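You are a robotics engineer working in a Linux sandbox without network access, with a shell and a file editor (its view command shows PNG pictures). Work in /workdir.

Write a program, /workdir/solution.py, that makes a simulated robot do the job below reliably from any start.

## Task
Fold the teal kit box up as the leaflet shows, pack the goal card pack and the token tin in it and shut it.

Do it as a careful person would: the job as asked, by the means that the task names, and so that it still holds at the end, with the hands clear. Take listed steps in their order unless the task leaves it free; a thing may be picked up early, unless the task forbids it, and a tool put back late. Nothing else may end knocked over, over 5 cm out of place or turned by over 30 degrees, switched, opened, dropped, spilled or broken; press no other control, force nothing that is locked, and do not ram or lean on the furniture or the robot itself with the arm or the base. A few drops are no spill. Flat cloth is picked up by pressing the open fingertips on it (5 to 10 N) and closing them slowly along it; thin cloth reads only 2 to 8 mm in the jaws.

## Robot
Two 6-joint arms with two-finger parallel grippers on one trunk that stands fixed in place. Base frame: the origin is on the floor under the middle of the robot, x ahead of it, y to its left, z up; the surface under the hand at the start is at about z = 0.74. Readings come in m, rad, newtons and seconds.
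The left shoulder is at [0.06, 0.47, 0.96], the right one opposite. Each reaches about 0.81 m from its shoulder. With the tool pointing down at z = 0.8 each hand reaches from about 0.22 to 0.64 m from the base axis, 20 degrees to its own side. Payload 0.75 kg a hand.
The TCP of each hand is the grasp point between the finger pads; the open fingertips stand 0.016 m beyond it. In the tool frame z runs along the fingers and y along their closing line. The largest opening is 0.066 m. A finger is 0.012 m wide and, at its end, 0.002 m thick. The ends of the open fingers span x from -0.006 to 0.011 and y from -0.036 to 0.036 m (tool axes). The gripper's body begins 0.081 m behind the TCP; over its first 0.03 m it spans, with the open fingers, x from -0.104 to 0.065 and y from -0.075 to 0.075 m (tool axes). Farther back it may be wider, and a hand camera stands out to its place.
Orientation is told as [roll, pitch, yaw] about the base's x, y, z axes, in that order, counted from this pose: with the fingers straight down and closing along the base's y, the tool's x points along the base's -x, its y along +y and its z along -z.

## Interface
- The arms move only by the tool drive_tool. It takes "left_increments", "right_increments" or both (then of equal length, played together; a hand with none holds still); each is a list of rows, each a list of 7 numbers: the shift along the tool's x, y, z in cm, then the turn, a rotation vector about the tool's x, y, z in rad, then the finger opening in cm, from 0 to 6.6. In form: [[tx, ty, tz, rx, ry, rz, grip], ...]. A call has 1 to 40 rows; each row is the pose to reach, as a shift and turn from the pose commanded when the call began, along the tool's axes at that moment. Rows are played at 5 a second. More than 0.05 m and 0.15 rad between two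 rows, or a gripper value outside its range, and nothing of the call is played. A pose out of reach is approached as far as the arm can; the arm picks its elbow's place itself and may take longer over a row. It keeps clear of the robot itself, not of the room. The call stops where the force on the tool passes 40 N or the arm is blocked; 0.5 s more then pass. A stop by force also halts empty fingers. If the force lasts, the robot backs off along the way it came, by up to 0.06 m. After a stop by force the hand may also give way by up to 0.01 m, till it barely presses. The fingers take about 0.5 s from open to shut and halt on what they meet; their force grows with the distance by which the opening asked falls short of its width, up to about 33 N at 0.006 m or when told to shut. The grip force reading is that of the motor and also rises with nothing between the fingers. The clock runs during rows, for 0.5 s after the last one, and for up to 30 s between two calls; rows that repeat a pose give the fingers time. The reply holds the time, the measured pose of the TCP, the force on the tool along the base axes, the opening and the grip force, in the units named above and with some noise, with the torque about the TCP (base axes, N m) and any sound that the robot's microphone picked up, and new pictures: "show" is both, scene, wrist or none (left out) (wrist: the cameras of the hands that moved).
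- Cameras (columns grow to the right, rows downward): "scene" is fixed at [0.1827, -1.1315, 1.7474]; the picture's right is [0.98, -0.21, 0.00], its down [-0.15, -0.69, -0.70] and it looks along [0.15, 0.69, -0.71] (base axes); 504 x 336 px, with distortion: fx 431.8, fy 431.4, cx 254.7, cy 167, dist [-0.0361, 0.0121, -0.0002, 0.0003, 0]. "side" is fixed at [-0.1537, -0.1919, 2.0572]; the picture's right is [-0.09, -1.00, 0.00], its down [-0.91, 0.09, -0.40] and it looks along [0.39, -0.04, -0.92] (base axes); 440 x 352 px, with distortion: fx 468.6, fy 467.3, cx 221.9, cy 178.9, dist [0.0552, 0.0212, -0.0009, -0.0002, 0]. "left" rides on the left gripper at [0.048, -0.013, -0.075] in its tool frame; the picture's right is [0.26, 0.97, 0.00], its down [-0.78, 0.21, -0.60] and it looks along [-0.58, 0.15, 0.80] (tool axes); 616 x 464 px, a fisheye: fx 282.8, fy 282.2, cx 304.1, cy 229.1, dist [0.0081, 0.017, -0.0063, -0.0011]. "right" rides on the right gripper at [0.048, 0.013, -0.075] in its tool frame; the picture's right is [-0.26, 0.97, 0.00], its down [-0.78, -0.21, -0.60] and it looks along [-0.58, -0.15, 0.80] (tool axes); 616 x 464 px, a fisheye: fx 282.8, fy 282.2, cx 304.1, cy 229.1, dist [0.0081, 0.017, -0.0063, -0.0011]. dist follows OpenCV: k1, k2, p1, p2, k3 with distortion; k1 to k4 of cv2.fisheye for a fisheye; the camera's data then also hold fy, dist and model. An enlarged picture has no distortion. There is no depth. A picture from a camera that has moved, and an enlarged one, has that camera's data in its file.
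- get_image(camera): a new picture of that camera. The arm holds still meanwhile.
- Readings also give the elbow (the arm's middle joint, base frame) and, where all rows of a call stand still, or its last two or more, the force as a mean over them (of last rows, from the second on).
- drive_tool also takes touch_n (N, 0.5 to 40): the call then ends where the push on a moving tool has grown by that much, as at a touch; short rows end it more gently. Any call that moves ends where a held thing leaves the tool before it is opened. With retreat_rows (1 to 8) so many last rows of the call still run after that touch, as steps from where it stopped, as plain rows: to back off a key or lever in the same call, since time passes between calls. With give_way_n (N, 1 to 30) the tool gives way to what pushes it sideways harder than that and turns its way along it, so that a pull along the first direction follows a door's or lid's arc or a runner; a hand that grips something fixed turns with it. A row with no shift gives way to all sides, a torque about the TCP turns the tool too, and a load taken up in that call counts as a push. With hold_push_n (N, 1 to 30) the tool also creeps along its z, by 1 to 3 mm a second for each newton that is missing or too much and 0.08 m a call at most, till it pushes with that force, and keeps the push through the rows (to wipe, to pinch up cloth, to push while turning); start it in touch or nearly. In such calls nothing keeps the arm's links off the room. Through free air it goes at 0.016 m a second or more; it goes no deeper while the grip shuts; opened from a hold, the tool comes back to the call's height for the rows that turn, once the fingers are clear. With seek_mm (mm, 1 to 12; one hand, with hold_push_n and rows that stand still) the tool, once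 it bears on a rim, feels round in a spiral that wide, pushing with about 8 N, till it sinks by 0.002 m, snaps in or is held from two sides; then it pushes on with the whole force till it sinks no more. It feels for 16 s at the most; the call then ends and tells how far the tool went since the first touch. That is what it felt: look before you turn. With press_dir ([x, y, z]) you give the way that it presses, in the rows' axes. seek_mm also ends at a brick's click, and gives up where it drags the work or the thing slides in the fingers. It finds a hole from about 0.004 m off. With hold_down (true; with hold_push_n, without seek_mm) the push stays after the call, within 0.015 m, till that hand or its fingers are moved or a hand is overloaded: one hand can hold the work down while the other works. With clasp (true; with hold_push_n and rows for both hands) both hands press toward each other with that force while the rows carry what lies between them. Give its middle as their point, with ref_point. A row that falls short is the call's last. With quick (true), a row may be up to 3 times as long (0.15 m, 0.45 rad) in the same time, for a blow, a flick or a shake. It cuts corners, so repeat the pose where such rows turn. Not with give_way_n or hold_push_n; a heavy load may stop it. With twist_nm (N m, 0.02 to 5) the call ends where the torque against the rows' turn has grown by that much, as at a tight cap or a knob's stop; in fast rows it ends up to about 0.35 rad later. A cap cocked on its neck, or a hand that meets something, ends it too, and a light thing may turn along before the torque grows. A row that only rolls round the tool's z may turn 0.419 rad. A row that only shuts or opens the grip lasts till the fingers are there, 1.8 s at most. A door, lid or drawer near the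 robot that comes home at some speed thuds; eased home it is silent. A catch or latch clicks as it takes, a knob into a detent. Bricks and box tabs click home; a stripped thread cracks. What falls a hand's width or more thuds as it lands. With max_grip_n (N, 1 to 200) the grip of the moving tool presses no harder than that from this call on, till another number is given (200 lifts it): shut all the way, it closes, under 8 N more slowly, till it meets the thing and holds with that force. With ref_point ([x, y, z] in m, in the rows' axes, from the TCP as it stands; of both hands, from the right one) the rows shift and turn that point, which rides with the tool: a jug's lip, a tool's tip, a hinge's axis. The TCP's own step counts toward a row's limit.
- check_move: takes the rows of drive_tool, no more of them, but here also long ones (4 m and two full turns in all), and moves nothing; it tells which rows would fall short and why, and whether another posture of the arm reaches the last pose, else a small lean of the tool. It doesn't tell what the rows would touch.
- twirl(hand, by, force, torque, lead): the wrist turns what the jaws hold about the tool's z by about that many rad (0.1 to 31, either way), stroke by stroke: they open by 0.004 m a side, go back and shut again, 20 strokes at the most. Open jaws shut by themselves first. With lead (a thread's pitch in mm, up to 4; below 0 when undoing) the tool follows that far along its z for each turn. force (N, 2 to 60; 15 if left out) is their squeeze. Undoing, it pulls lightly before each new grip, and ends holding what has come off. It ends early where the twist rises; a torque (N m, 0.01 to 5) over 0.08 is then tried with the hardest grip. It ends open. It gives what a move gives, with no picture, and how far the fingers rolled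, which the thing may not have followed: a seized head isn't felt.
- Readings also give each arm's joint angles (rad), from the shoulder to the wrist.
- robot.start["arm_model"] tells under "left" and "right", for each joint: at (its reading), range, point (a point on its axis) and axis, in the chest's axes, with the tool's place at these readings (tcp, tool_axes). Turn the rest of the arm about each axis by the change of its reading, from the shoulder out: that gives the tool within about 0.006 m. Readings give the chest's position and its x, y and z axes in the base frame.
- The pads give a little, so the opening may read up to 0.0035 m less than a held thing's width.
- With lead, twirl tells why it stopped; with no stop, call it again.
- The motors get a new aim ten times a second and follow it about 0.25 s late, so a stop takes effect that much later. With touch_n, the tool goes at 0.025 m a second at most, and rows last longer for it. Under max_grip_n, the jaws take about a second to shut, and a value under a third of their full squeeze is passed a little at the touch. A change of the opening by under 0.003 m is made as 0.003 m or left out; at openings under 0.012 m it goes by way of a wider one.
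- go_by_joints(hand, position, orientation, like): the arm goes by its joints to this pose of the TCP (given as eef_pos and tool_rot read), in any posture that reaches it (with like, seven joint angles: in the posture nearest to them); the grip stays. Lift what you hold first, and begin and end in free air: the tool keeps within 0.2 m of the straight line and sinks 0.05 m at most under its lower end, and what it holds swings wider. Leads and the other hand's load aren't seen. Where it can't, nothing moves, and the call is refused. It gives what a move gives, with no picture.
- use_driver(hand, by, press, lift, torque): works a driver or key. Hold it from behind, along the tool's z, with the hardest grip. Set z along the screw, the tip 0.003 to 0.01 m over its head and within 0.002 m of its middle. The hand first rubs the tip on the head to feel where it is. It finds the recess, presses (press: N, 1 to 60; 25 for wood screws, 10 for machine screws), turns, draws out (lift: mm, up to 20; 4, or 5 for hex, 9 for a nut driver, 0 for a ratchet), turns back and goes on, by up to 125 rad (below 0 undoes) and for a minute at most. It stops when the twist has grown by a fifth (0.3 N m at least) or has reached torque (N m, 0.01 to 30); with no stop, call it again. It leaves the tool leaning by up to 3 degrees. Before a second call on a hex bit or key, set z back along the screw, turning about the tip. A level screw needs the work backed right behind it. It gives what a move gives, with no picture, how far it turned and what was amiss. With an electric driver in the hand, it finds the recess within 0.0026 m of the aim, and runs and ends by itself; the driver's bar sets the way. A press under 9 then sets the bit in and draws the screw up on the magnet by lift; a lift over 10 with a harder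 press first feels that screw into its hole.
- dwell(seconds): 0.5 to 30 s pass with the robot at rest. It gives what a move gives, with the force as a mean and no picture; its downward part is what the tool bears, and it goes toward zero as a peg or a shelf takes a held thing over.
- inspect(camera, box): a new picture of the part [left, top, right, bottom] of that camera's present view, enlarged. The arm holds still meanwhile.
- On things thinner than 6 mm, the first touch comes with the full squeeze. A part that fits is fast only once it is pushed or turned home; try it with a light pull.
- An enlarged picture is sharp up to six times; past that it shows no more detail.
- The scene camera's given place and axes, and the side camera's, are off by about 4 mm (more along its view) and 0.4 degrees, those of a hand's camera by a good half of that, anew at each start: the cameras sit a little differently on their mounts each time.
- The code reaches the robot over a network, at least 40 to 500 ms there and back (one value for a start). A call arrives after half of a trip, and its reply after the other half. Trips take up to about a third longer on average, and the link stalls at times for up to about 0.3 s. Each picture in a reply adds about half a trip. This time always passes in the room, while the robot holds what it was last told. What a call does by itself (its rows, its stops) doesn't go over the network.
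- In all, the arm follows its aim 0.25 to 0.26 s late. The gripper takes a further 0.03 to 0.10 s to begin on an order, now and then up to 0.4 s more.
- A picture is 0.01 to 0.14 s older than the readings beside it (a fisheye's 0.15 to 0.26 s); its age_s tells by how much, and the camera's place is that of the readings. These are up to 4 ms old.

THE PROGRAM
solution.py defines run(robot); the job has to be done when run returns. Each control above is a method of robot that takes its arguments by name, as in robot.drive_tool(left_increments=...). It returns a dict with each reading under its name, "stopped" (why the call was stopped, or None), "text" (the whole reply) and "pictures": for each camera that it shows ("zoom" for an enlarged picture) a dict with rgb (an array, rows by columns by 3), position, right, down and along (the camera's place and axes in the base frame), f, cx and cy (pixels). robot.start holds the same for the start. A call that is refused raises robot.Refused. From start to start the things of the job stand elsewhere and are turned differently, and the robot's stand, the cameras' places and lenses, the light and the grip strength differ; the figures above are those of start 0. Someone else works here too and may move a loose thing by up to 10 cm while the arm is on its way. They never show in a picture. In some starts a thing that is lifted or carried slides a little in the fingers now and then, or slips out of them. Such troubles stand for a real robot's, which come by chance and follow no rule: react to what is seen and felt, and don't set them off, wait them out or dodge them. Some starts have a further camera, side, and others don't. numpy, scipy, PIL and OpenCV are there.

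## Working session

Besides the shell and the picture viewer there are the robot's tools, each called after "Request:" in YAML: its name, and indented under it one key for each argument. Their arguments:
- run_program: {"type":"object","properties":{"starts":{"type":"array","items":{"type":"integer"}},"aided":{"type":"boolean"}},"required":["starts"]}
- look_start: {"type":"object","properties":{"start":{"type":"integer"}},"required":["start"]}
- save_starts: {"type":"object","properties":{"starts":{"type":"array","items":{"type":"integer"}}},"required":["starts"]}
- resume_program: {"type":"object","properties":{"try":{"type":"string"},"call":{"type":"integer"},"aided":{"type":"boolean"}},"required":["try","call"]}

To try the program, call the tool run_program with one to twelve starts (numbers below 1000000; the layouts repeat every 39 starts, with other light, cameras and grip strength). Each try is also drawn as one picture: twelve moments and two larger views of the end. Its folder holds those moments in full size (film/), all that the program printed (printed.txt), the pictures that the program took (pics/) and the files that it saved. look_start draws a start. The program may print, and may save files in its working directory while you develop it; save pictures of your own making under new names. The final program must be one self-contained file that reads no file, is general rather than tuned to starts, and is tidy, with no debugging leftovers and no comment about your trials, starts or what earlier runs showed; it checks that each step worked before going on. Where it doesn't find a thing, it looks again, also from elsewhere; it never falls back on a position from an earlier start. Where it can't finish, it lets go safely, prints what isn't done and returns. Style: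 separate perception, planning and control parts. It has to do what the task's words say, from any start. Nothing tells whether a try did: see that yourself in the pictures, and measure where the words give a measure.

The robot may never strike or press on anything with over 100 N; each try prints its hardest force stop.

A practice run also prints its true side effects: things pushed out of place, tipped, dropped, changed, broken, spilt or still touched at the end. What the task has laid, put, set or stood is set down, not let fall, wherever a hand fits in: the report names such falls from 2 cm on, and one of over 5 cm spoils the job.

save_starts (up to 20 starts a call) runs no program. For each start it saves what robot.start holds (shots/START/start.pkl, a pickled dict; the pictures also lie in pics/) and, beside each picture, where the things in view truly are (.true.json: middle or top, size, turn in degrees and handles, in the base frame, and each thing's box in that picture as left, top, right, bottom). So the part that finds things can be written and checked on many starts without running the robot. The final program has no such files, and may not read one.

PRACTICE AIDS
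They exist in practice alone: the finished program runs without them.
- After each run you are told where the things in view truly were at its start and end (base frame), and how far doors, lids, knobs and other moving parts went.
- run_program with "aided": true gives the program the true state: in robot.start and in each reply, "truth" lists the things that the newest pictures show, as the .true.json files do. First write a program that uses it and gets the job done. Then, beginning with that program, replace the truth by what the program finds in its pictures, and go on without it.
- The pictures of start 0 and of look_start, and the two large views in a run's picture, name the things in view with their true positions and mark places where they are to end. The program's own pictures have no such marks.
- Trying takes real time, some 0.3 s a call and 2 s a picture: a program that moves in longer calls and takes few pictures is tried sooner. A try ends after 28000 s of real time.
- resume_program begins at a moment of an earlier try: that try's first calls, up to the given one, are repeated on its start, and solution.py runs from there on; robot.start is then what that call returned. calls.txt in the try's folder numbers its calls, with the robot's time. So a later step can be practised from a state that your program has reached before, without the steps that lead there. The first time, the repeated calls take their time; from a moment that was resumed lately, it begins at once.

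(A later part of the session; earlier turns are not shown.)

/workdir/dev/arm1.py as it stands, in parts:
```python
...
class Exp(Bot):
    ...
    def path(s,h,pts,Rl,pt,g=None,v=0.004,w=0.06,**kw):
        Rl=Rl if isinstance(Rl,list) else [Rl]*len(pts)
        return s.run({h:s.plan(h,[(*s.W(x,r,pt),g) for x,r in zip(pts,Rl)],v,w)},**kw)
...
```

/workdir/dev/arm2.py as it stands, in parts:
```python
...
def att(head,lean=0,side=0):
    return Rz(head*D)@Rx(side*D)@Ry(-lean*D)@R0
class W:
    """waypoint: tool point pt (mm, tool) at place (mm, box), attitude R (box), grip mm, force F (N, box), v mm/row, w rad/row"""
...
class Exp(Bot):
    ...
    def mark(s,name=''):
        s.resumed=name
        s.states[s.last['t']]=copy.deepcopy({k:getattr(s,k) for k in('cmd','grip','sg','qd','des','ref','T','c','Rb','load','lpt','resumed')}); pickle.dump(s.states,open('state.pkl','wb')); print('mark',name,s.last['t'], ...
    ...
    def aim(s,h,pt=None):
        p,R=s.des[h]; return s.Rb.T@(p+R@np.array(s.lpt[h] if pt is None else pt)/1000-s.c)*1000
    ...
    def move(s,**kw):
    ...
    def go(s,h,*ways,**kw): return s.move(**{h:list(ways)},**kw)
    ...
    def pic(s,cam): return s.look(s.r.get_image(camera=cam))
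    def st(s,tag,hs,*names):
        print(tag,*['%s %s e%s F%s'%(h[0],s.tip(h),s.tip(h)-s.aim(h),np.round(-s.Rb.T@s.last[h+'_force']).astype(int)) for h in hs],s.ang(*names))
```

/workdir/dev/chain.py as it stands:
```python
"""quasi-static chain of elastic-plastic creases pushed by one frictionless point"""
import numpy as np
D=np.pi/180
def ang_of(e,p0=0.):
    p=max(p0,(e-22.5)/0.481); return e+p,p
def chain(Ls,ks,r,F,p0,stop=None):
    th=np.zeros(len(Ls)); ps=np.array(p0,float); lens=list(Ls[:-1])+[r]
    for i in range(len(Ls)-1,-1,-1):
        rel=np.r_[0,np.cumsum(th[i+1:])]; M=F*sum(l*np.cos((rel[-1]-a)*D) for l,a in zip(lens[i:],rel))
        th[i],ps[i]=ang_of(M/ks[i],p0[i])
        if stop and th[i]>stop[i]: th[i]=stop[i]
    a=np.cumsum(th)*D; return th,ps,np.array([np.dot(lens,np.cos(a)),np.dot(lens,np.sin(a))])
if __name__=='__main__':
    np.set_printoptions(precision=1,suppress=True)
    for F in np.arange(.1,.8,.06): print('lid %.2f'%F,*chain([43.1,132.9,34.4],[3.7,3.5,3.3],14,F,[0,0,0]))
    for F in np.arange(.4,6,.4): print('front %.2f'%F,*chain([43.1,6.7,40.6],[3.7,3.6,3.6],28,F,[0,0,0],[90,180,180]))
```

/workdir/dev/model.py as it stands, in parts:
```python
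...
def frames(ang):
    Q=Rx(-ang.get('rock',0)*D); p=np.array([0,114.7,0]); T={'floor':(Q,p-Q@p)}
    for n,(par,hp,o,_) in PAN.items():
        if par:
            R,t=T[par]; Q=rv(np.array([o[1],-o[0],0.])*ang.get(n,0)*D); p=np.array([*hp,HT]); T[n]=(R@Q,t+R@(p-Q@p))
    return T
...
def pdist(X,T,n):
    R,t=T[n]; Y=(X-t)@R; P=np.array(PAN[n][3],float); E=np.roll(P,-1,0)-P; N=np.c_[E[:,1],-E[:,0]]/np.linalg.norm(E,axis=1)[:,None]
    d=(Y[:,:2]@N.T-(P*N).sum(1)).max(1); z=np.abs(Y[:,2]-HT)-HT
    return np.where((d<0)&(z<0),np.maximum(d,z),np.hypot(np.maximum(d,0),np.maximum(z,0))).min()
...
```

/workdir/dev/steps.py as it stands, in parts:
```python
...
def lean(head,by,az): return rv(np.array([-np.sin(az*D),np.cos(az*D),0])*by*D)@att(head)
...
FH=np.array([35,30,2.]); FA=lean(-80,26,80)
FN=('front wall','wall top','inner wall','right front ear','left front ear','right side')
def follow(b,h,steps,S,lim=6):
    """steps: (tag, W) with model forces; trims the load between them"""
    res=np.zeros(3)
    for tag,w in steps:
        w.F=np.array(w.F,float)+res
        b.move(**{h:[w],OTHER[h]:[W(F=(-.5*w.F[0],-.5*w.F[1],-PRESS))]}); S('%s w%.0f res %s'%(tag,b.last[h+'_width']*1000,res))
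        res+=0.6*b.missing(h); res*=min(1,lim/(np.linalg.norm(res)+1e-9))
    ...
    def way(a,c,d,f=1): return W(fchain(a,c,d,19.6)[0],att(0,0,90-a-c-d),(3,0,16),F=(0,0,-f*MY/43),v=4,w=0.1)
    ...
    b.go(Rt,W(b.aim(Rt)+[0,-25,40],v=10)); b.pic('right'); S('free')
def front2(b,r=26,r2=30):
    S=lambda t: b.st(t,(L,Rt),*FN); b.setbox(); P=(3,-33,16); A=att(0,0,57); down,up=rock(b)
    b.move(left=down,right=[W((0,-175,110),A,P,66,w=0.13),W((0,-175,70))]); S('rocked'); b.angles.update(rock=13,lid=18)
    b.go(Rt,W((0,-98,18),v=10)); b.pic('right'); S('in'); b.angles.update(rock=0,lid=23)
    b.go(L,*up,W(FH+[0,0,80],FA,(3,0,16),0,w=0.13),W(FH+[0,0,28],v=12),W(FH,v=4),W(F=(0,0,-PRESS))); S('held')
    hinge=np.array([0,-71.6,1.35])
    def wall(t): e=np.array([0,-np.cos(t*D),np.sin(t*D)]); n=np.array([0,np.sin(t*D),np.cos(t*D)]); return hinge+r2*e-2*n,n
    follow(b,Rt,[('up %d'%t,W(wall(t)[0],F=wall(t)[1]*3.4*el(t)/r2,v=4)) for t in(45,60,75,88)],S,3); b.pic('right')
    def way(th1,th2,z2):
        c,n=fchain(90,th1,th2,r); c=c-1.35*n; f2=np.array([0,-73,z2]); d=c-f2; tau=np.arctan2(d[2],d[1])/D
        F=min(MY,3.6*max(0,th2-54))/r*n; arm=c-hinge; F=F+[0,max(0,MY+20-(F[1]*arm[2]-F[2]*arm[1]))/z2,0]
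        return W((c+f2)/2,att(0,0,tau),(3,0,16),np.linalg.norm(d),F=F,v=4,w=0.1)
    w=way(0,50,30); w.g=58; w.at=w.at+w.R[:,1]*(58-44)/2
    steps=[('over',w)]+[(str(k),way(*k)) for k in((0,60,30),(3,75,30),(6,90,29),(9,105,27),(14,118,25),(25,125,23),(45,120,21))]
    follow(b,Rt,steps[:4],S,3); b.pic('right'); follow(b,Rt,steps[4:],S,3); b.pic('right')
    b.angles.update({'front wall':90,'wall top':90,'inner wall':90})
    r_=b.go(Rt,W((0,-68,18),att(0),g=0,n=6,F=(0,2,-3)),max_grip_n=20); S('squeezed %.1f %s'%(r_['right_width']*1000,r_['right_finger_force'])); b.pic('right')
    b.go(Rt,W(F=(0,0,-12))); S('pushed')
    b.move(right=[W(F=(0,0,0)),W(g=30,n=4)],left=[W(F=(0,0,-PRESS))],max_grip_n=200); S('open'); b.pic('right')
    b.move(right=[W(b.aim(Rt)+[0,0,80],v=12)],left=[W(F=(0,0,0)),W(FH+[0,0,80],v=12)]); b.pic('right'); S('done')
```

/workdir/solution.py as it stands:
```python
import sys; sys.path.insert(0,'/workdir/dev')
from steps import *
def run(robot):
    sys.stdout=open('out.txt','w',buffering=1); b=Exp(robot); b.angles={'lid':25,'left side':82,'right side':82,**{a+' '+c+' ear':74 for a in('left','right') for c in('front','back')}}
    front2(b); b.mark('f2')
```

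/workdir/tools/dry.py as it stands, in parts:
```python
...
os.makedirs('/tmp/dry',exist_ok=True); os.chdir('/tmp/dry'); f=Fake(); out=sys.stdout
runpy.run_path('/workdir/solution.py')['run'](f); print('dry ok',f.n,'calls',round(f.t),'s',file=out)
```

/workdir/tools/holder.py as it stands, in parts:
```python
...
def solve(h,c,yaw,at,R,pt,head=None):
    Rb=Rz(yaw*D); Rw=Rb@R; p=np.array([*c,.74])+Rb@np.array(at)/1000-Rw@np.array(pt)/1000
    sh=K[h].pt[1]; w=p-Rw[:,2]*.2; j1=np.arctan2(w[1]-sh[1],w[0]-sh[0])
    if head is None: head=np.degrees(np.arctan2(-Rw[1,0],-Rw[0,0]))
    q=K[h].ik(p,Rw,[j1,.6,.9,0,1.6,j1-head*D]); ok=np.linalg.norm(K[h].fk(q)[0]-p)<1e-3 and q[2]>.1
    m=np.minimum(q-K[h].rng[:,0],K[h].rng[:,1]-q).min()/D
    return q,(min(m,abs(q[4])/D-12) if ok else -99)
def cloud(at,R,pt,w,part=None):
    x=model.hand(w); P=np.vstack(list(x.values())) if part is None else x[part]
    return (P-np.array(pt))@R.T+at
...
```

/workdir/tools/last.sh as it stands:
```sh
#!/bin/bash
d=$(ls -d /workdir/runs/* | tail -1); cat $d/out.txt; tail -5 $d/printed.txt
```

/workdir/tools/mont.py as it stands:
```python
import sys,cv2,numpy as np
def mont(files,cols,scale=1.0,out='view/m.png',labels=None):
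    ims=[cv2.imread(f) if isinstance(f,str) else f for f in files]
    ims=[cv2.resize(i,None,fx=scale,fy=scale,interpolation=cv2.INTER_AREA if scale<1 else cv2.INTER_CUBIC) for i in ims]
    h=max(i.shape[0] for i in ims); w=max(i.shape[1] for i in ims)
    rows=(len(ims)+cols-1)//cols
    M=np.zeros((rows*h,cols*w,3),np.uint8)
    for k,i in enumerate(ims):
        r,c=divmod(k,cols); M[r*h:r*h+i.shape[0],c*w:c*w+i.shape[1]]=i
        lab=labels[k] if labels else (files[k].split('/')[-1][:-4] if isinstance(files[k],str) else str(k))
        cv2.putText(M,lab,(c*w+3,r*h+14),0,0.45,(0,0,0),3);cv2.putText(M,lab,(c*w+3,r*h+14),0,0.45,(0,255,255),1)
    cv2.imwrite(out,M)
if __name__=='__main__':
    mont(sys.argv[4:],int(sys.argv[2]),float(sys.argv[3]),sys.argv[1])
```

```bash
cd /workdir && tools/last.sh | sed 's/ l \[[^]]*\] e\[[^]]*\] F\[[^]]*\]//g' | cut -c1-190; python3 tools/mont.py view/m32.png 4 0.6 $(ls runs/032_start0/pics/*_right.png)
```

```text
resume 264.2 264.2
rocked r [  -1.  -174.2   69.9] e[-1.   0.8 -0.1] F[-1  0 -3] fw=0.0 wt=1.3 iw=54.1 rfe=73.7 lfe=74.1 rs=80.7? box 0 4 29 y3 t14
in r [  0.3 -97.4  19.8] e[0.3 0.6 1.8] F[ 4  3 -3] fw=0.0 wt=1.3 iw=54.1 rfe=73.7 lfe=74.1 rs=80.7? box 0 5 32 y3 t15
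held r [  1.  -97.1  17.7] e[ 1.   0.9 -0.3] F[3 1 0] fw=19.7 wt=1.3 iw=54.0 rfe=73.7 lfe=74.1 rs=80.7 box 1 0 6 y3 t4
up 45 w66 res [0. 0. 0.] r [ -0.9 -93.2  19.5] e[-0.9  1.  -1.7] F[0 4 9] fw=30.0 wt=1.3 iw=54.0 rfe=73.7 lfe=74.1 rs=80.7 box 0 1 4 y2 t2
up 60 w66 res [-0.3 -0.8  1. ] r [ -1.  -89.4  23.4] e[-1.  -1.1 -2.9] F[ 0  4 11] fw=45.4 wt=1.3 iw=54.0 rfe=75.7 lfe=76.6 rs=78.5 box 0 1 3 y2 t2
up 75 w66 res [-0.4 -0.9  2. ] r [ -1.6 -79.4  29. ] e[-1.6  1.9 -0.8] F[-2  4 10] fw=69.1 wt=1.3 iw=54.0 rfe=82.8 lfe=83.3 rs=75.1 box 0 1 3 y2 t1
up 88 w66 res [-0.6 -1.6  2.5] r [ -2.5 -70.   34.7] e[-2.5  4.6  3.5] F[ 3  7 -1] fw=90.0 wt=1.3 iw=54.0 rfe=89.6 lfe=89.6 rs=75.1 box 0 1 1 y2 t0
over w58 res [0. 0. 0.] r [ -3.4 -54.9  59. ] e[-3.4  4.7  3.4] F[-1  4 -4] fw=92.9 wt=1.2 iw=54.0 rfe=100.3 lfe=101.6 rs=74.9 box 0 1 1 y2 t0
(0, 60, 30) w42 res [ 0.2 -0.6 -0.7] r [ -1.  -58.6  49.5] e[-1.   2.8  1.8] F[0 1 5] fw=89.3 wt=1.2 iw=55.4 rfe=89.4 lfe=89.4 rs=74.6 box 0 1 1 y2 t0
(3, 75, 30) w38 res [ 0.1 -1.2 -0.9] r [  0.1 -60.7  44.8] e[ 0.1 -1.1  0.8] F[0 0 1] fw=88.1 wt=3.8 iw=71.4 rfe=89.1 lfe=89.0 rs=74.7 box 0 1 1 y2 t0
(6, 90, 29) w35 res [ 0.6 -0.4 -1.7] r [  0.1 -58.4  41.5] e[0.1 0.5 2.1] F[  5   5 -11] fw=90.9 wt=4.8 iw=80.4 rfe=95.0 lfe=92.4 rs=75.5 box 0 2 1 y2 t0
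(9, 105, 27) w31 res [0. 0. 0.] r [  0.3 -56.7  42. ] e[0.3 2.9 7.6] F[  9  12 -16] fw=91.3 wt=7.8 iw=83.6 rfe=96.0 lfe=93.3 rs=76.8 box 0 2 1 y2 t0
(14, 118, 25) w28 res [ 0.6  0.8 -2.8] r [  0.9 -56.8  41.6] e[ 0.9  4.6 11.8] F[ 10  17 -21] fw=91.2 wt=7.1 iw=89.7 rfe=95.4 lfe=92.8 rs=78.3 box 0 2 1 y2 t0
(25, 125, 23) w26 res [ 0.5  0.7 -2.9] r [  0.5 -57.6  39.9] e[ 0.5  6.2 14. ] F[ 10  22 -23] fw=90.8 wt=3.0 iw=101.3 rfe=93.0 lfe=90.8 rs=79.7 box 0 2 1 y2 t0
(45, 120, 21) w24 res [ 0.5  0.6 -2.9] r [  1.4 -58.2  39.1] e[ 1.4  7.7 16.4] F[ 13  25 -25] fw=90.7 wt=4.5 iw=105.4 rfe=90.8 lfe=90.3 rs=80.1 box 0 2 1 y2 t0
squeezed 21.8 17.6 r [  1.3 -59.1  38.4] e[ 1.3  8.9 20.4] F[  9  15 -23] fw=90.7 wt=14.2 iw=107.3 rfe=91.2 lfe=91.1 rs=81.4 box 0 2 1 y2 t0
pushed r [  1.5 -60.4  37.2] e[ 1.5  7.6 19.2] F[  3   4 -27] fw=90.7 wt=12.9 iw=112.9 rfe=90.8 lfe=90.8 rs=82.2 box 0 2 1 y2 t0
open r [  0.9 -58.2  29.1] e[ 0.9  9.8 11.1] F[-1 -2 -9] fw=90.5 wt=13.3 iw=117.2 rfe=90.5 lfe=90.5 rs=83.3 box 0 2 1 y2 t0
done r [  1.2 -65.9 100.4] e[1.2 2.1 2.4] F[-5 -7  2] fw=50.3 wt=1.3 iw=66.0 rfe=79.4 lfe=80.8 rs=80.6 box 1 11 2 y2 t0
mark f2 298.3 wall 54
```

View /workdir/view/m32.png

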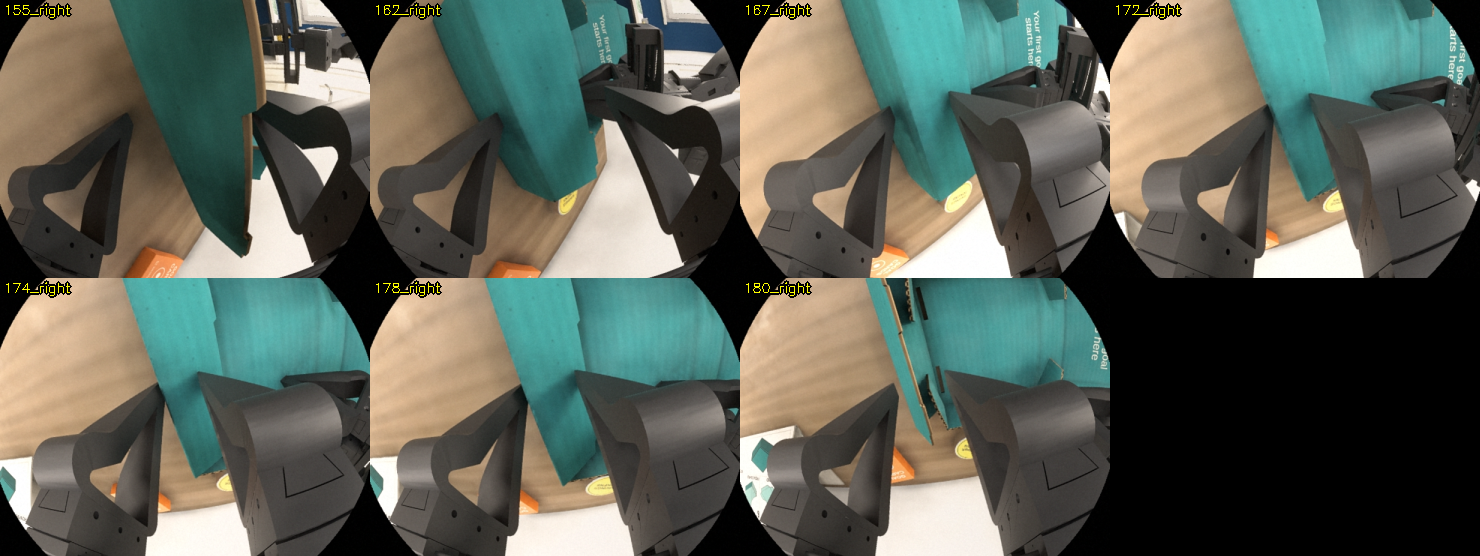

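```bash
cd /workdir && python3 - <<'E'
s=open('dev/steps.py').read()
i=s.index("    steps=[('over',w)]")
s=s[:i]+'''    steps=[('over',w)]+[(str(k),way(*k)) for k in((0,60,30),(3,75,30))]
    follow(b,Rt,steps,S,3); b.pic('right')
def front3(b):
    S=lambda t: b.st(t+' w%.1f f%.1f'%(b.last['right_width']*1000,b.last['right_finger_force']),(L,Rt),*FN,'left side')
    b.angles.update({'front wall':90,'wall top':90,'inner wall':90})
    for v,z,tau,F in((-59,40,32,6),(-59,34,22,8),(-60,28,14,10),(-62,22,8,10),(-65,17,4,10),(-68,13,0,10)):
        b.move(right=[W((0,v,z),att(0,0,tau),g=0,F=(0,1,-F),v=2,w=0.05)],left=[W(F=(0,0,-PRESS))],max_grip_n=4); S(str(z))
    b.pic('right'); b.mark('f3')
    for n in(10,20): b.go(Rt,W(g=0,n=6),max_grip_n=n); S('squeeze %d'%n)
    b.pic('right')
    b.move(right=[W(F=(0,0,0)),W(g=30,n=4)],left=[W(F=(0,0,-PRESS))],max_grip_n=200); S('open'); b.pic('right')
    b.move(right=[W(b.aim(Rt)+[0,0,80],v=12)],left=[W(F=(0,0,0)),W(FH+[0,0,80],v=12)]); b.pic('right'); S('done')
'''
s=s.replace('def front2(b,r=26','def front2(b,r=29')
open('dev/steps.py','w').write(s)
s=open('solution.py').read().replace("b.mark('f2')","b.mark('f2'); front3(b); b.mark('f4')")
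open('solution.py','w').write(s)
E
python3 tools/dry.py 0 f1; grep CLEAR /tmp/dry/out.txt
```

```text
dry ok 27 calls 299 s
```

Request:
resume_program:
  try: "031_start0"
  call: 115
  aided: true

```text
start 0: the program ran to its end; ended at 303 s after 27 calls; force stops 0; side effects: none; picture: runs/033_start0/film.png
truly, at the start (base frame, m): teal kit box middle [0.326, -0.105, 0.741], turned -3.0 degrees; goal card pack middle [0.554, -0.119, 0.749], turned -78.0 degrees; teal kit box inside top [0.326, -0.103, 0.743], turned -3.0 degrees; token tin middle [0.527, 0.025, 0.749], turned -111.0 degrees; teal kit box inner wall middle [0.319, -0.247, 0.741], turned to 0.0 degrees (shut 90.0, open 0.0); teal kit box wall top middle [0.32, -0.223, 0.741], turned to -0.0 degrees (shut 90.0, open 0.0); teal kit box front wall middle [0.321, -0.198, 0.741], turned to -0.0 degrees (shut 90.0, open 0.0); teal kit box right front ear middle [0.426, -0.206, 0.741], turned to -0.0 degrees (shut 90.0, open 0.0); teal kit box lid middle [0.336, 0.076, 0.741], turned to 0.0 degrees (shut 90.0, open 0.0); teal kit box back wall middle [0.331, -0.012, 0.741], turned to -0.0 degrees (shut 90.0, open 0.0); teal kit box left front ear middle [0.216, -0.194, 0.741], turned to -0.0 degrees (shut 90.0, open 0.0); teal kit box right lid wing middle [0.432, 0.074, 0.741], turned to 0.0 degrees (shut 90.0, open 0.0); box leaflet middle [0.529, -0.475, 0.873], turned -90.0 degrees; teal kit box right back ear middle [0.436, -0.018, 0.741], turned to 0.0 degrees (shut 90.0, open 0.0); teal kit box lid flap middle [0.34, 0.159, 0.741], turned to 0.0 degrees (shut 90.0, open 0.0); teal kit box left lid wing middle [0.241, 0.084, 0.741], turned to 0.0 degrees (shut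 90.0, open 0.0)
truly, at the end (base frame, m): teal kit box middle [0.364, 0.05, 0.742], turned 2.0 degrees; goal card pack middle [0.554, -0.119, 0.749], turned -78.0 degrees; teal kit box inside top [0.364, 0.052, 0.743], turned 2.0 degrees; token tin middle [0.527, 0.025, 0.749], turned -111.0 degrees; teal kit box inner wall middle [0.367, -0.035, 0.796], turned to 66.8 degrees (shut 90.0, open 0.0); teal kit box wall top middle [0.367, -0.05, 0.778], turned to 19.8 degrees (shut 90.0, open 0.0); teal kit box right back ear middle [0.426, 0.128, 0.766], turned to 73.4 degrees (shut 90.0, open 0.0); teal kit box front wall middle [0.367, -0.035, 0.758], turned to 50.5 degrees (shut 90.0, open 0.0); teal kit box right side middle [0.451, 0.053, 0.763], turned to 80.6 degrees (shut 90.0, open 0.0); teal kit box right front ear middle [0.427, -0.021, 0.767], turned to 79.5 degrees (shut 90.0, open 0.0); teal kit box left front ear middle [0.306, -0.024, 0.766], turned to 80.9 degrees (shut 90.0, open 0.0); teal kit box back wall middle [0.361, 0.144, 0.742], turned to -0.0 degrees (shut 90.0, open 0.0); teal kit box left back ear middle [0.298, 0.123, 0.766], turned to 73.5 degrees (shut 90.0, open 0.0); teal kit box left side middle [0.277, 0.047, 0.763], turned to 82.4 degrees (shut 90.0, open 0.0); teal kit box lid middle [0.358, 0.226, 0.767], turned to 22.8 degrees (shut 90.0, open 0.0); teal kit box right lid wing middle [0.454, 0.232, 0.768], turned to 0.0 degrees (shut 90.0, open 0.0)
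truly, parts that move: teal kit box inner wall turns from 90 (shut) to 0 (open) degrees: 0 at the start, 0 to 117.4 on the way, 66.8 at the end; teal kit box wall top turns from 90 (shut) to 0 (open) degrees: -0 at the start, -0 to 37.9 on the way, 19.8 at the end; teal kit box front wall turns from 90 (shut) to 0 (open) degrees: -0 at the start, -0 to 93.6 on the way, 50.5 at the end; teal kit box right front ear turns from 90 (shut) to 0 (open) degrees: -0 at the start, -0 to 103.4 on the way, 79.5 at the end; teal kit box lid turns from 90 (shut) to 0 (open) degrees: 0 at the start, 0 to 25.6 on the way, 22.8 at the end; teal kit box back wall turns from 90 (shut) to 0 (open) degrees: -0 at the start, -1.5 to 3.4 on the way, -0 at the end; teal kit box left front ear turns from 90 (shut) to 0 (open) degrees: -0 at the start, -0 to 105 on the way, 80.9 at the end; teal kit box right lid wing turns from 90 (shut) to 0 (open) degrees: 0 at the start, 0 to 0 on the way, 0 at the end
```

```bash
cd /workdir && tools/last.sh | sed 's/ l \[[^]]*\] e\[[^]]*\] F\[[^]]*\]//g' | cut -c1-190 | tail -n +8
```

```text
up 88 w66 res [-0.7 -1.6  2.4] r [ -3.2 -70.8  33.3] e[-3.2  3.8  2.1] F[ 2  7 -2] fw=90.2 wt=1.3 iw=54.0 rfe=89.8 lfe=89.8 rs=75.1 box 0 1 1 y2 t0
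over w58 res [0. 0. 0.] r [ -2.  -54.2  59.8] e[-2.   4.   3.3] F[-1  4 -3] fw=93.6 wt=1.3 iw=54.0 rfe=103.4 lfe=105.0 rs=75.0 box 0 1 1 y2 t0
(0, 60, 30) w46 res [ 0.1 -0.6 -0.6] r [ -1.  -57.6  49.5] e[-1.   2.5  1.1] F[-1  3  5] fw=89.7 wt=1.3 iw=55.5 rfe=89.5 lfe=89.5 rs=74.6 box -1 2 1 y1 t0
(3, 75, 30) w42 res [-0.1 -1.3 -0.5] r [ -1.  -57.8  46.5] e[-1.   0.3  2.2] F[-1  1  2] fw=89.7 wt=2.9 iw=68.3 rfe=89.5 lfe=89.5 rs=74.8 box -1 2 1 y1 t0
mark f2 285.3 wall 27
40 w31.0 f12.0 r [  0.1 -57.   42.6] e[0.1 2.  2.6] F[  7  10 -13] fw=90.0 wt=3.0 iw=86.9 rfe=89.6 lfe=89.6 rs=76.1 ls=76.2 box -1 2 1 y1 t0
34 w29.5 f2.5 r [  0.1 -56.2  41.3] e[0.1 2.8 7.3] F[  8  10 -18] fw=90.9 wt=8.1 iw=90.3 rfe=91.4 lfe=91.4 rs=77.7 ls=77.7 box -1 2 1 y1 t0
28 w27.7 f0.9 r [  0.3 -57.1  40. ] e[ 0.3  2.9 12. ] F[ 10  12 -22] fw=90.8 wt=10.7 iw=95.0 rfe=91.4 lfe=91.4 rs=78.9 ls=78.9 box 0 2 1 y1 t0
22 w26.6 f3.1 r [  1.1 -56.8  37.8] e[ 1.1  5.2 15.8] F[  8  11 -25] fw=90.8 wt=13.9 iw=101.4 rfe=91.4 lfe=91.4 rs=80.4 ls=80.4 box 0 2 1 y1 t0
17 w26.8 f4.2 r [  1.4 -57.   34.7] e[ 1.4  8.  17.7] F[  9  13 -26] fw=90.8 wt=16.3 iw=104.9 rfe=91.4 lfe=91.4 rs=81.3 ls=81.3 box 0 2 1 y1 t0
13 w27.1 f4.3 r [  1.6 -56.5  32.4] e[ 1.6 11.5 19.4] F[  7  11 -26] fw=90.7 wt=20.1 iw=107.6 rfe=91.4 lfe=91.4 rs=82.3 ls=82.3 box 0 2 1 y1 t0
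mark f3 294.5 wall 43
squeeze 10 w24.0 f8.3 r [  1.4 -58.2  26.9] e[ 1.4  9.8 13.9] F[  4   6 -21] fw=90.6 wt=28.0 iw=112.4 rfe=91.3 lfe=91.3 rs=84.1 ls=84.1 box 0 2 1 y1 t0
squeeze 20 w18.7 f17.0 r [  0.8 -61.6  21.7] e[0.8 6.4 8.7] F[  3   3 -19] fw=89.5 wt=37.6 iw=117.4 rfe=89.5 lfe=89.5 rs=85.7 ls=85.7 box 0 2 1 y1 t0
open w30.6 f0.6 r [  0.  -62.3  17.3] e[0.  5.7 4.3] F[ 0 -1 -4] fw=89.0 wt=36.4 iw=115.7 rfe=89.4 lfe=89.4 rs=86.8 ls=86.8 box 0 2 1 y1 t0
done w30.4 f0.2 r [  0.6 -67.7  94.2] e[0.6 0.3 1.2] F[-2 -2  5] fw=50.5 wt=19.8 iw=66.8 rfe=79.5 lfe=80.9 rs=80.6 ls=82.4 box 0 5 2 y2 t0
mark f4 303.1 wall 58
```

```bash
cd /workdir && cp runs/033_start0/state.pkl dev/ && grep -n "294\.\|285\." runs/033_start0/calls.txt | cut -c1-120; grep "^top" runs/029_start0/out.txt | sed 's/ [lr] \[[^]]*\] e\[[^]]*\] F\[[^]]*\]//g'; cat >> dev/steps.py <<'E'
def front4(b):
    S=lambda t: b.st(t+' w%.1f f%.1f'%(b.last['right_width']*1000,b.last['right_finger_force']),(L,Rt),*FN,'left side')
    for n in(20,25,33,33):
        r=b.go(Rt,W(g=0,n=6),max_grip_n=n); S('squeeze %d'%n)
        b.go(Rt,W(g=r['right_width']*1000+6,n=3)); S('ease')
    b.pic('right')
    b.go(Rt,W(g=0,n=6),max_grip_n=33); S('squeeze'); b.mark('f5')
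    b.go(Rt,W(F=(0,0,-22))); S('down')
    b.move(right=[W(F=(0,0,0)),W(g=30,n=4)],left=[W(F=(0,0,-PRESS))],max_grip_n=200); S('open'); b.pic('right')
    b.move(right=[W(b.aim(Rt)+[0,0,80],v=12)],left=[W(F=(0,0,0)),W(FH+[0,0,80],v=12)]); b.pic('right'); S('done')
E
python3 - <<'E'
s=open('solution.py').read().replace("front2(b); b.mark('f2'); front3(b); b.mark('f4')","front4(b); b.mark('f6')")
open('solution.py','w').write(s)
E
W=0.01 python3 tools/dry.py 0 f3; grep CLEAR /tmp/dry/out.txt
```

```text
127:127 285.3 s drive_tool
128:128 285.3 s get_image
134:134 294.5 s drive_tool
135:135 294.6 s get_image
top rfe=145.4 rs=89.8 box 1 0 1 y3 t0
top lfe=144.6 ls=84.5 box -1 -2 3 y2 t1
top rbe=144.5 rs=89.7 box 1 0 2 y2 t0
top lbe=145.1 ls=89.1 box -1 0 4 y2 t0
dry ok 15 calls 313 s
```

Request:
resume_program:
  try: "033_start0"
  call: 134
  aided: true

```text
start 0: the program ran to its end; ended at 316 s after 15 calls; force stops 0; side effects: none; picture: runs/034_start0/film.png
truly, at the start (base frame, m): teal kit box middle [0.326, -0.105, 0.741], turned -3.0 degrees; goal card pack middle [0.554, -0.119, 0.749], turned -78.0 degrees; teal kit box inside top [0.326, -0.103, 0.743], turned -3.0 degrees; token tin middle [0.527, 0.025, 0.749], turned -111.0 degrees; teal kit box inner wall middle [0.319, -0.247, 0.741], turned to 0.0 degrees (shut 90.0, open 0.0); teal kit box wall top middle [0.32, -0.223, 0.741], turned to -0.0 degrees (shut 90.0, open 0.0); teal kit box front wall middle [0.321, -0.198, 0.741], turned to -0.0 degrees (shut 90.0, open 0.0); teal kit box right front ear middle [0.426, -0.206, 0.741], turned to -0.0 degrees (shut 90.0, open 0.0); teal kit box lid middle [0.336, 0.076, 0.741], turned to 0.0 degrees (shut 90.0,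 open 0.0); teal kit box back wall middle [0.331, -0.012, 0.741], turned to -0.0 degrees (shut 90.0, open 0.0); teal kit box left front ear middle [0.216, -0.194, 0.741], turned to -0.0 degrees (shut 90.0, open 0.0); teal kit box right lid wing middle [0.432, 0.074, 0.741], turned to 0.0 degrees (shut 90.0, open 0.0); box leaflet middle [0.529, -0.475, 0.873], turned -90.0 degrees; teal kit box right back ear middle [0.436, -0.018, 0.741], turned to 0.0 degrees (shut 90.0, open 0.0); teal kit box lid flap middle [0.34, 0.159, 0.741], turned to 0.0 degrees (shut 90.0, open 0.0); teal kit box left lid wing middle [0.241, 0.084, 0.741], turned to 0.0 degrees (shut 90.0, open 0.0)
truly, at the end (base frame, m): teal kit box middle [0.364, 0.046, 0.742], turned 3.0 degrees; goal card pack middle [0.554, -0.119, 0.749], turned -78.0 degrees; teal kit box inside top [0.364, 0.048, 0.743], turned 3.0 degrees; token tin middle [0.527, 0.025, 0.749], turned -111.0 degrees; teal kit box inner wall middle [0.368, -0.034, 0.791], turned to 72.5 degrees (shut 90.0, open 0.0); teal kit box wall top middle [0.369, -0.053, 0.778], turned to 31.4 degrees (shut 90.0, open 0.0); teal kit box right back ear middle [0.425, 0.124, 0.766], turned to 73.4 degrees (shut 90.0, open 0.0); teal kit box front wall middle [0.368, -0.039, 0.758], turned to 50.6 degrees (shut 90.0, open 0.0); teal kit box right side middle [0.451, 0.05, 0.763], turned to 80.6 degrees (shut 90.0, open 0.0); teal kit box right front ear middle [0.428, -0.024, 0.767], turned to 79.5 degrees (shut 90.0, open 0.0); teal kit box left front ear middle [0.307, -0.029, 0.766], turned to 80.9 degrees (shut 90.0, open 0.0); teal kit box back wall middle [0.36, 0.139, 0.742], turned to -0.0 degrees (shut 90.0, open 0.0); teal kit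 box left back ear middle [0.297, 0.118, 0.766], turned to 73.4 degrees (shut 90.0, open 0.0); teal kit box left side middle [0.277, 0.042, 0.763], turned to 82.4 degrees (shut 90.0, open 0.0); teal kit box lid middle [0.356, 0.222, 0.768], turned to 23.4 degrees (shut 90.0, open 0.0); teal kit box right lid wing middle [0.451, 0.229, 0.769], turned to 0.0 degrees (shut 90.0, open 0.0)
truly, parts that move: teal kit box inner wall turns from 90 (shut) to 0 (open) degrees: 0 at the start, 0 to 125 on the way, 72.5 at the end; teal kit box wall top turns from 90 (shut) to 0 (open) degrees: -0 at the start, -0 to 58.3 on the way, 31.4 at the end; teal kit box front wall turns from 90 (shut) to 0 (open) degrees: -0 at the start, -0 to 93.6 on the way, 50.6 at the end; teal kit box right front ear turns from 90 (shut) to 0 (open) degrees: -0 at the start, -0 to 103.4 on the way, 79.5 at the end; teal kit box lid turns from 90 (shut) to 0 (open) degrees: 0 at the start, 0 to 25.6 on the way, 23.4 at the end; teal kit box back wall turns from 90 (shut) to 0 (open) degrees: -0 at the start, -1.5 to 3.4 on the way, -0 at the end; teal kit box left front ear turns from 90 (shut) to 0 (open) degrees: -0 at the start, -0 to 105 on the way, 80.9 at the end; teal kit box right lid wing turns from 90 (shut) to 0 (open) degrees: 0 at the start, 0 to 0 on the way, 0 at the end
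```

```bash
cd /workdir && tools/last.sh | sed 's/ l \[[^]]*\] e\[[^]]*\] F\[[^]]*\]//g' | cut -c1-190; python3 tools/mont.py view/m34.png 3 0.8 $(ls runs/034_start0/pics/*_right.png)
```

```text
resume 294.5 294.5
squeeze 20 w24.0 f18.6 r [  1.9 -58.3  28.3] e[ 1.9  9.7 15.3] F[  4   4 -23] fw=90.3 wt=22.8 iw=115.0 rfe=90.5 lfe=90.5 rs=83.8 ls=83.8 box 0 2 1 y1 t0
ease w30.8 f3.8 r [ -8.  -56.3  11. ] e[-8.  11.7 -2. ] F[ 2  0 -5] fw=89.5 wt=25.3 iw=117.8 rfe=89.5 lfe=89.5 rs=84.6 ls=84.6 box -1 2 1 y1 t0
squeeze 25 w19.1 f19.2 r [ -8.7 -61.7   3.9] e[-8.7  6.3 -9.1] F[-1 -3  0] fw=90.4 wt=36.3 iw=125.0 rfe=89.8 lfe=89.8 rs=86.3 ls=86.3 box -1 1 1 y2 t0
ease w25.7 f1.6 r [ -8.7 -61.7   3.9] e[-8.7  6.3 -9.1] F[-1 -3 -2] fw=90.3 wt=32.5 iw=124.1 rfe=89.7 lfe=89.7 rs=86.5 ls=86.6 box -1 1 1 y2 t0
squeeze 33 w9.7 f32.5 r [ -8.3 -67.2   1.6] e[ -8.3   0.8 -11.4] F[ 1  2 -5] fw=90.7 wt=54.2 iw=122.9 rfe=90.0 lfe=90.0 rs=87.2 ls=87.2 box -1 0 1 y2 t0
ease w16.3 f0.6 r [ -9.3 -66.    1.6] e[ -9.3   2.  -11.4] F[ 1  0 -2] fw=90.4 wt=49.6 iw=120.9 rfe=89.8 lfe=89.8 rs=87.3 ls=87.3 box -1 0 1 y2 t0
squeeze 33 w8.1 f32.7 r [ -9.  -68.1   1.1] e[ -9.   -0.1 -11.9] F[ 0  0 -7] fw=90.6 wt=58.0 iw=121.2 rfe=89.9 lfe=89.9 rs=87.5 ls=87.5 box -1 1 1 y2 t0
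ease w14.3 f0.9 r [ -8.8 -66.1   1.6] e[ -8.8   1.9 -11.4] F[ 2  3 -2] fw=90.3 wt=52.3 iw=120.0 rfe=89.8 lfe=89.8 rs=87.5 ls=87.5 box -1 1 1 y2 t0
squeeze w8.1 f33.2 r [ -9.5 -67.2   1.1] e[ -9.5   0.8 -11.9] F[ 1  1 -3] fw=90.6 wt=58.0 iw=121.2 rfe=89.9 lfe=89.9 rs=87.6 ls=87.6 box 0 1 1 y2 t0
mark f5 310.1 wall 23
down w8.1 f32.9 r [ -9.5 -67.2   1.1] e[ -9.5   0.8 -11.9] F[ -3  -5 -14] fw=90.6 wt=58.3 iw=121.0 rfe=89.9 lfe=89.9 rs=87.6 ls=87.6 box 0 1 1 y2 t0
open w30.6 f1.2 r [ -7.5 -65.9   3.4] e[-7.5  2.1 -9.6] F[2 0 3] fw=89.0 wt=47.3 iw=112.9 rfe=89.5 lfe=89.5 rs=87.4 ls=87.5 box 0 1 1 y2 t0
done w30.1 f0.1 r [ -0.  -68.   94.3] e[-0.  -0.   1.3] F[-2 -3  4] fw=50.6 wt=31.4 iw=72.5 rfe=79.5 lfe=80.9 rs=80.6 ls=82.4 box 0 1 2 y3 t0
mark f6 316.1 wall 34
```

View /workdir/view/m34.png

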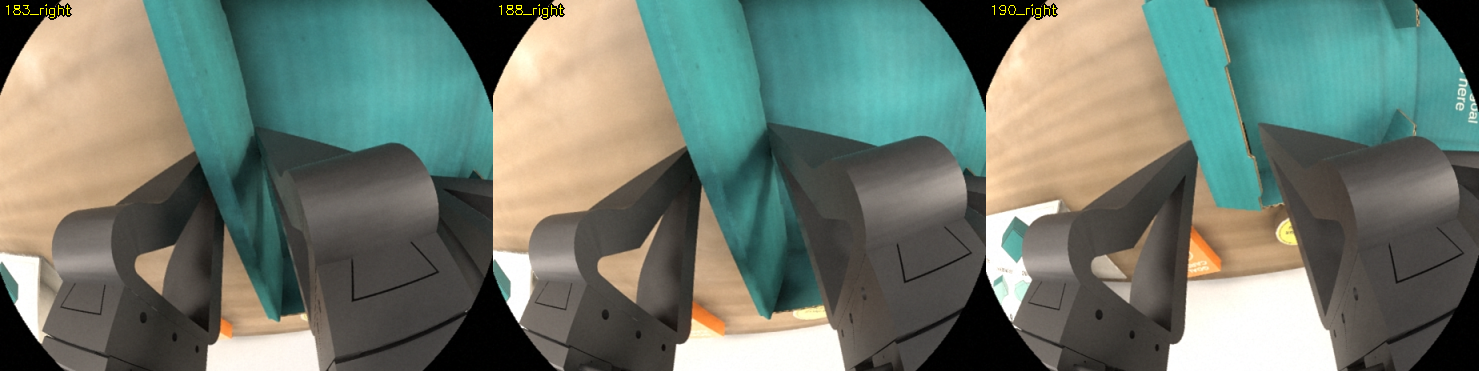

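```bash
cd /workdir && cp runs/034_start0/state.pkl dev/ && grep -n "310\." runs/034_start0/calls.txt | cut -c1-120; cat tools/holder.py
```

```text
144:144 310.1 s drive_tool
import sys; sys.path.insert(0,'/workdir/dev')
from arm2 import *
st=pickle.load(open('/workdir/shots/0/start.pkl','rb'))
K={h:Kin(st['arm_model'][h],np.array([0,0,.96])) for h in(L,Rt)}
def solve(h,c,yaw,at,R,pt,head=None):
    Rb=Rz(yaw*D); Rw=Rb@R; p=np.array([*c,.74])+Rb@np.array(at)/1000-Rw@np.array(pt)/1000
    sh=K[h].pt[1]; w=p-Rw[:,2]*.2; j1=np.arctan2(w[1]-sh[1],w[0]-sh[0])
    if head is None: head=np.degrees(np.arctan2(-Rw[1,0],-Rw[0,0]))
    q=K[h].ik(p,Rw,[j1,.6,.9,0,1.6,j1-head*D]); ok=np.linalg.norm(K[h].fk(q)[0]-p)<1e-3 and q[2]>.1
    m=np.minimum(q-K[h].rng[:,0],K[h].rng[:,1]-q).min()/D
    return q,(min(m,abs(q[4])/D-12) if ok else -99)
def cloud(at,R,pt,w,part=None):
    x=model.hand(w); P=np.vstack(list(x.values())) if part is None else x[part]
    return (P-np.array(pt))@R.T+at
def earpath(s,f,head,top=142,r=30,h=30,sa=86):
    a=np.array([s*np.cos(sa*D),0,np.sin(sa*D)]); H=np.array([s*84,f*68.2,1.35])+a*h; out=[]
    for t in np.linspace(0,top,9):
        Q=rv(a*s*f*t*D); out.append((H+Q@[0,f*r,0],Q@Ry(s*(90-sa)*D)@att(head),head+s*f*t))
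    return out
if __name__=='__main__':
    c=(0.365,0.04); T=model.frames({'lid':30,'left side':82,'right side':82})
    for s,f,head in((1,-1,90),(-1,-1,-90),(1,1,-90),(-1,1,90)):
        h=Rt if f<0 else L; o=L if f<0 else Rt; path=earpath(s,f,head)
        print('ear',s,f,'margin',[round(solve(h,c,0,a,R,(3,0,10),hd)[1]) for a,R,hd in path])
        tree=model.cKDTree(np.vstack([cloud(a,R,(3,0,10),3)[::3] for a,R,_ in path])); res=[]
        for u in(-40,0,40):
          for v in(30,55,95):
            for hd in(-90,-45,0,45,90,135,180):
              for ln in(20,30,40):
                for az in(60,90,120):
                    R=rv(np.array([-np.sin(-f*az*D),np.cos(-f*az*D),0])*ln*D)@att(hd*f); at=np.array([u,-f*v,2.])
                    X=cloud(at,R,(3,0,16),0)[::4]; d=tree.query(X,distance_upper_bound=60)[0].min()
                    if d<20: continue
                    B=cloud(at,R,(3,0,16),0,'body')[::2]; dp=min(min(model.pdist(B,T,k) for k in T),B[:,2].min())
                    F=X[X[:,2]>25]; dp=min(dp,*[model.pdist(F,T,k) for k in T if 'side' in k or 'ear' in k])
                    if dp<14: continue
                    m=solve(o,c,0,at,R,(3,0,16),hd*f)[1]
                    if m>6: res.append((round(min(d,60,dp*2)),round(min(d,60)),round(dp),round(m),u,-f*v,hd*f,ln,-f*az))
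        for r in sorted(res,reverse=True)[:7]: print('  ',r)
```

```bash
cd /workdir && cat > /tmp/s.py <<'E'
import sys; sys.path.insert(0,'/workdir/tools')
from holder import *
from steps import lean
c=(0.365,0.04); T=model.frames({'lid':25,'left side':88,'right side':88,'front wall':90,'wall top':90,'inner wall':90,**{a+' '+b+' ear':80 for a in('left','right') for b in('front','back')}})
for ur,zr in((-9,1),(-40,12),(0,12),(40,12)):
    tree=model.cKDTree(cloud((ur,-68,zr),att(0),(3,0,16),9)[::2]); res=[]
    for u in(-65,-45,-20,20,45,65):
      for hd in(-135,-90,-45,0,45,90):
        for ln in(15,25,35,45):
          for az in(0,30,60,90,120,150,180):
            R=lean(hd,ln,az); at=np.array([u,-68,47.]); X=cloud(at,R,(3,0,16),0)[::4]; d=tree.query(X,distance_upper_bound=60)[0].min()
            if d<15: continue
            B=cloud(at,R,(3,0,16),0,'body')[::2]; dp=min(model.pdist(B,T,k) for k in T)
            P=X+[365,40,740]; dp=min(dp,np.hypot(np.maximum(P[:,0]-170,0),np.maximum(np.abs(P[:,2]-811.5)-21.5,0)).min())
            if dp<14: continue
            m=solve(L,c,0,at,R,(3,0,16),hd)[1]
            if m>6: res.append((round(min(d,35)-ln*.4),round(min(d,60)),round(dp),round(m),u,hd,ln,az))
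    print(ur,zr)
    for r in sorted(res,reverse=True)[:6]: print('  ',r)
E
python3 /tmp/s.py
```

```text
-9 1
-40 12
0 12
40 12
   (25, 42, 23, 24, -65, -90, 25, 180)
   (25, 36, 36, 25, -65, 45, 25, 180)
   (25, 36, 28, 27, -65, -90, 25, 150)
   (25, 35, 36, 24, -65, -45, 25, 180)
   (21, 48, 19, 24, -65, 0, 35, 180)
   (21, 45, 18, 24, -65, 45, 35, 180)
```

```bash
cd /workdir && sed -i 's/for ln in(15,25,35,45)/for ln in(25,35,45,55)/; s/if d<15/if d<8/; s/if dp<14/if dp<8/; s/for az in(0,30,60,90,120,150,180)/for az in(60,90,120,150,180)/; s/for u in(-65,-45,-20,20,45,65)/for u in(-72,-55,-30,55,72)/; s/((-9,1),(-40,12),(0,12),(40,12))/((-9,1),(20,12),(55,12))/' /tmp/s.py && python3 /tmp/s.py
```

```text
-9 1
   (-12, 10, 17, 20, 72, -45, 55, 90)
20 12
   (23, 33, 17, 24, -72, -90, 25, 180)
   (21, 35, 12, 24, -72, 0, 35, 180)
   (19, 33, 13, 24, -72, 45, 35, 180)
   (19, 33, 13, 24, -72, -45, 35, 180)
   (17, 36, 10, 20, -72, 45, 45, 150)
   (17, 27, 21, 27, -72, -90, 25, 150)
55 12
   (25, 58, 30, 25, -72, 45, 25, 180)
   (25, 57, 30, 24, -72, -45, 25, 180)
   (25, 54, 17, 24, -72, -90, 25, 180)
   (25, 53, 35, 27, -72, -45, 25, 150)
   (25, 53, 33, 26, -72, 45, 25, 150)
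   (25, 46, 21, 27, -72, -90, 25, 150)
```

```bash
cd /workdir && cat >> dev/steps.py <<'E'
def front5(b,u=-68):
    S=lambda t: b.st(t+' w%.1f f%.1f'%(b.last['right_width']*1000,b.last['right_finger_force']),(L,Rt),*FN,'left side')
    b.angles.update({'front wall':90,'wall top':90,'inner wall':90})
    A=lean(-90,20,180); P=(3,33,16)
    b.move(left=[W(F=(0,0,0)),W(FH+[0,0,70],v=12),W((u,40,85),A,P,66,w=0.12),W((u,-68,75)),W((u,-68,54),v=8)],right=[W((-9,-68,3),F=(0,0,0))]); b.pic('left'); S('above')
    b.go(L,W((u,-68,47),v=2),W(F=(0,0,-6))); S('6')
    b.go(Rt,W(g=0,n=5),max_grip_n=12); S('grip 12')
    b.go(L,W((u,-68,45),F=(0,0,-12))); S('12')
    b.go(Rt,W(g=12,n=4)); S('ease')
    b.go(Rt,W(g=0,n=5),max_grip_n=20); S('grip 20')
    b.go(L,W(F=(0,0,-20))); S('20'); b.pic('left')
    b.go(Rt,W(g=30,n=4),max_grip_n=200); S('open')
    b.go(L,W(F=(0,0,0)),W((u,-68,85),v=10),W((u,40,100))); S('off')
    b.go(Rt,W((-9,-68,90),v=12)); b.pic('right'); S('done')
E
sed -i "s/front4(b); b.mark('f6')/front5(b); b.mark('f7')/" solution.py; W=0.01 python3 tools/dry.py 0 f5; grep CLEAR /tmp/dry/out.txt
```

```text
dry ok 13 calls 330 s
   CLEAR 310.1 {'hands': 0, 'l-plate': 9} row 22/25 left [-10.  37.  -4.] right [ 65. -13. -70.]
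   CLEAR 315.6 {'hands': 1, 'l-plate': 2} row 2/5 left [ 27.  49. -39.] right [ 65.  24. -88.]
   CLEAR 317.1 {'hands': 1} row 4/5 left [ 22.  45. -25.] right [ 65.  19. -70.]
   CLEAR 318.6 {'hands': 1, 'l-plate': 0} row 0/1 left [-21.  48. -33.] right [ 65. -24. -79.]
   CLEAR 319.3 {'hands': 1} row 3/4 left [-21.  48. -33.] right [ 65. -24. -79.]
   CLEAR 320.6 {'hands': 1} row 4/5 left [-21.  48. -33.] right [ 65. -24. -79.]
   CLEAR 322.1 {'hands': 1, 'l-plate': 0} row 1/2 left [-21.  48. -33.] right [ 65. -24. -79.]
   CLEAR 323.0 {'hands': 1} row 3/4 left [-21.  48. -33.] right [ 65. -24. -79.]
   CLEAR 324.3 {'hands': 1, 'l-plate': 0} row 6/13 left [16. 37. -4.] right [ 65.  13. -88.]
```

```bash
cd /workdir && python3 - <<'E'
s=open('dev/steps.py').read()
s=s.replace("A=lean(-90,20,180); P=(3,33,16)","A=lean(-90,25,180); P=(3,0,16); b.go(Rt,W(g=12,n=3)); b.go(Rt,W((-9,-68,6),lean(0,20,0),F=(0,0,0),n=3)); b.go(Rt,W(g=0,n=5),max_grip_n=25); S('leant')")
s=s.replace("W((u,40,85),A,P,66,w=0.12),W((u,-68,75)),W((u,-68,54),v=8)],right=[W((-9,-68,3),F=(0,0,0))])","W((u,40,85),A,P,0,w=0.12),W((u,-68,75)),W((u,-68,54),v=8)])")
open('dev/steps.py','w').write(s)
E
W=0.01 python3 tools/dry.py 0 f5; grep CLEAR /tmp/dry/out.txt
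```

```text
dry ok 16 calls 333 s
   CLEAR 311.2 {'hands': 12} row 4/5 left [-110.  -18.  -97.] right [  -5.   33. -143.]
   CLEAR 312.7 {'hands': 12} row 4/5 left [-110.  -18.  -97.] right [  -5.   33. -143.]
   CLEAR 314.2 {'hands': 1} row 10/25 left [-110.   25.  -97.] right [  33.   33. -201.]
```

```bash
cd /workdir && python3 - <<'E'
s=open('dev/steps.py').read()
s=s.replace("b.go(Rt,W(g=12,n=3)); b.go(Rt,W((-9,-68,6),lean(0,20,0),F=(0,0,0),n=3));","b.go(L,W(F=(0,0,0)),W(FH+[0,20,70],v=12),W((u,70,95),A,P,0,w=0.12)); b.go(Rt,W(g=12,n=3)); b.go(Rt,W((-9,-68,6),lean(0,20,0),F=(0,0,0),n=3));")
s=s.replace("[W(F=(0,0,0)),W(FH+[0,0,70],v=12),W((u,40,85),A,P,0,w=0.12),W((u,-68,75))","[W((u,-68,75))")
open('dev/steps.py','w').write(s)
E
W=0.01 python3 tools/dry.py 0 f5; grep CLEAR /tmp/dry/out.txt
```

```text
dry ok 17 calls 334 s
   CLEAR 310.1 {'hands': 11} row 12/17 left [-110.  -18.  -97.] right [  33.   33. -191.]
```

```bash
cd /workdir && sed -i 's/W(FH+\[0,20,70\],v=12),W((u,70,95),A,P,0,w=0.12))/W(FH+[0,10,60],v=12),W((0,100,90)),W((u,100,95),A,P,0,w=0.12))/' dev/steps.py; W=0.01 python3 tools/dry.py 0 f5; grep CLEAR /tmp/dry/out.txt
```

```text
dry ok 17 calls 335 s
```

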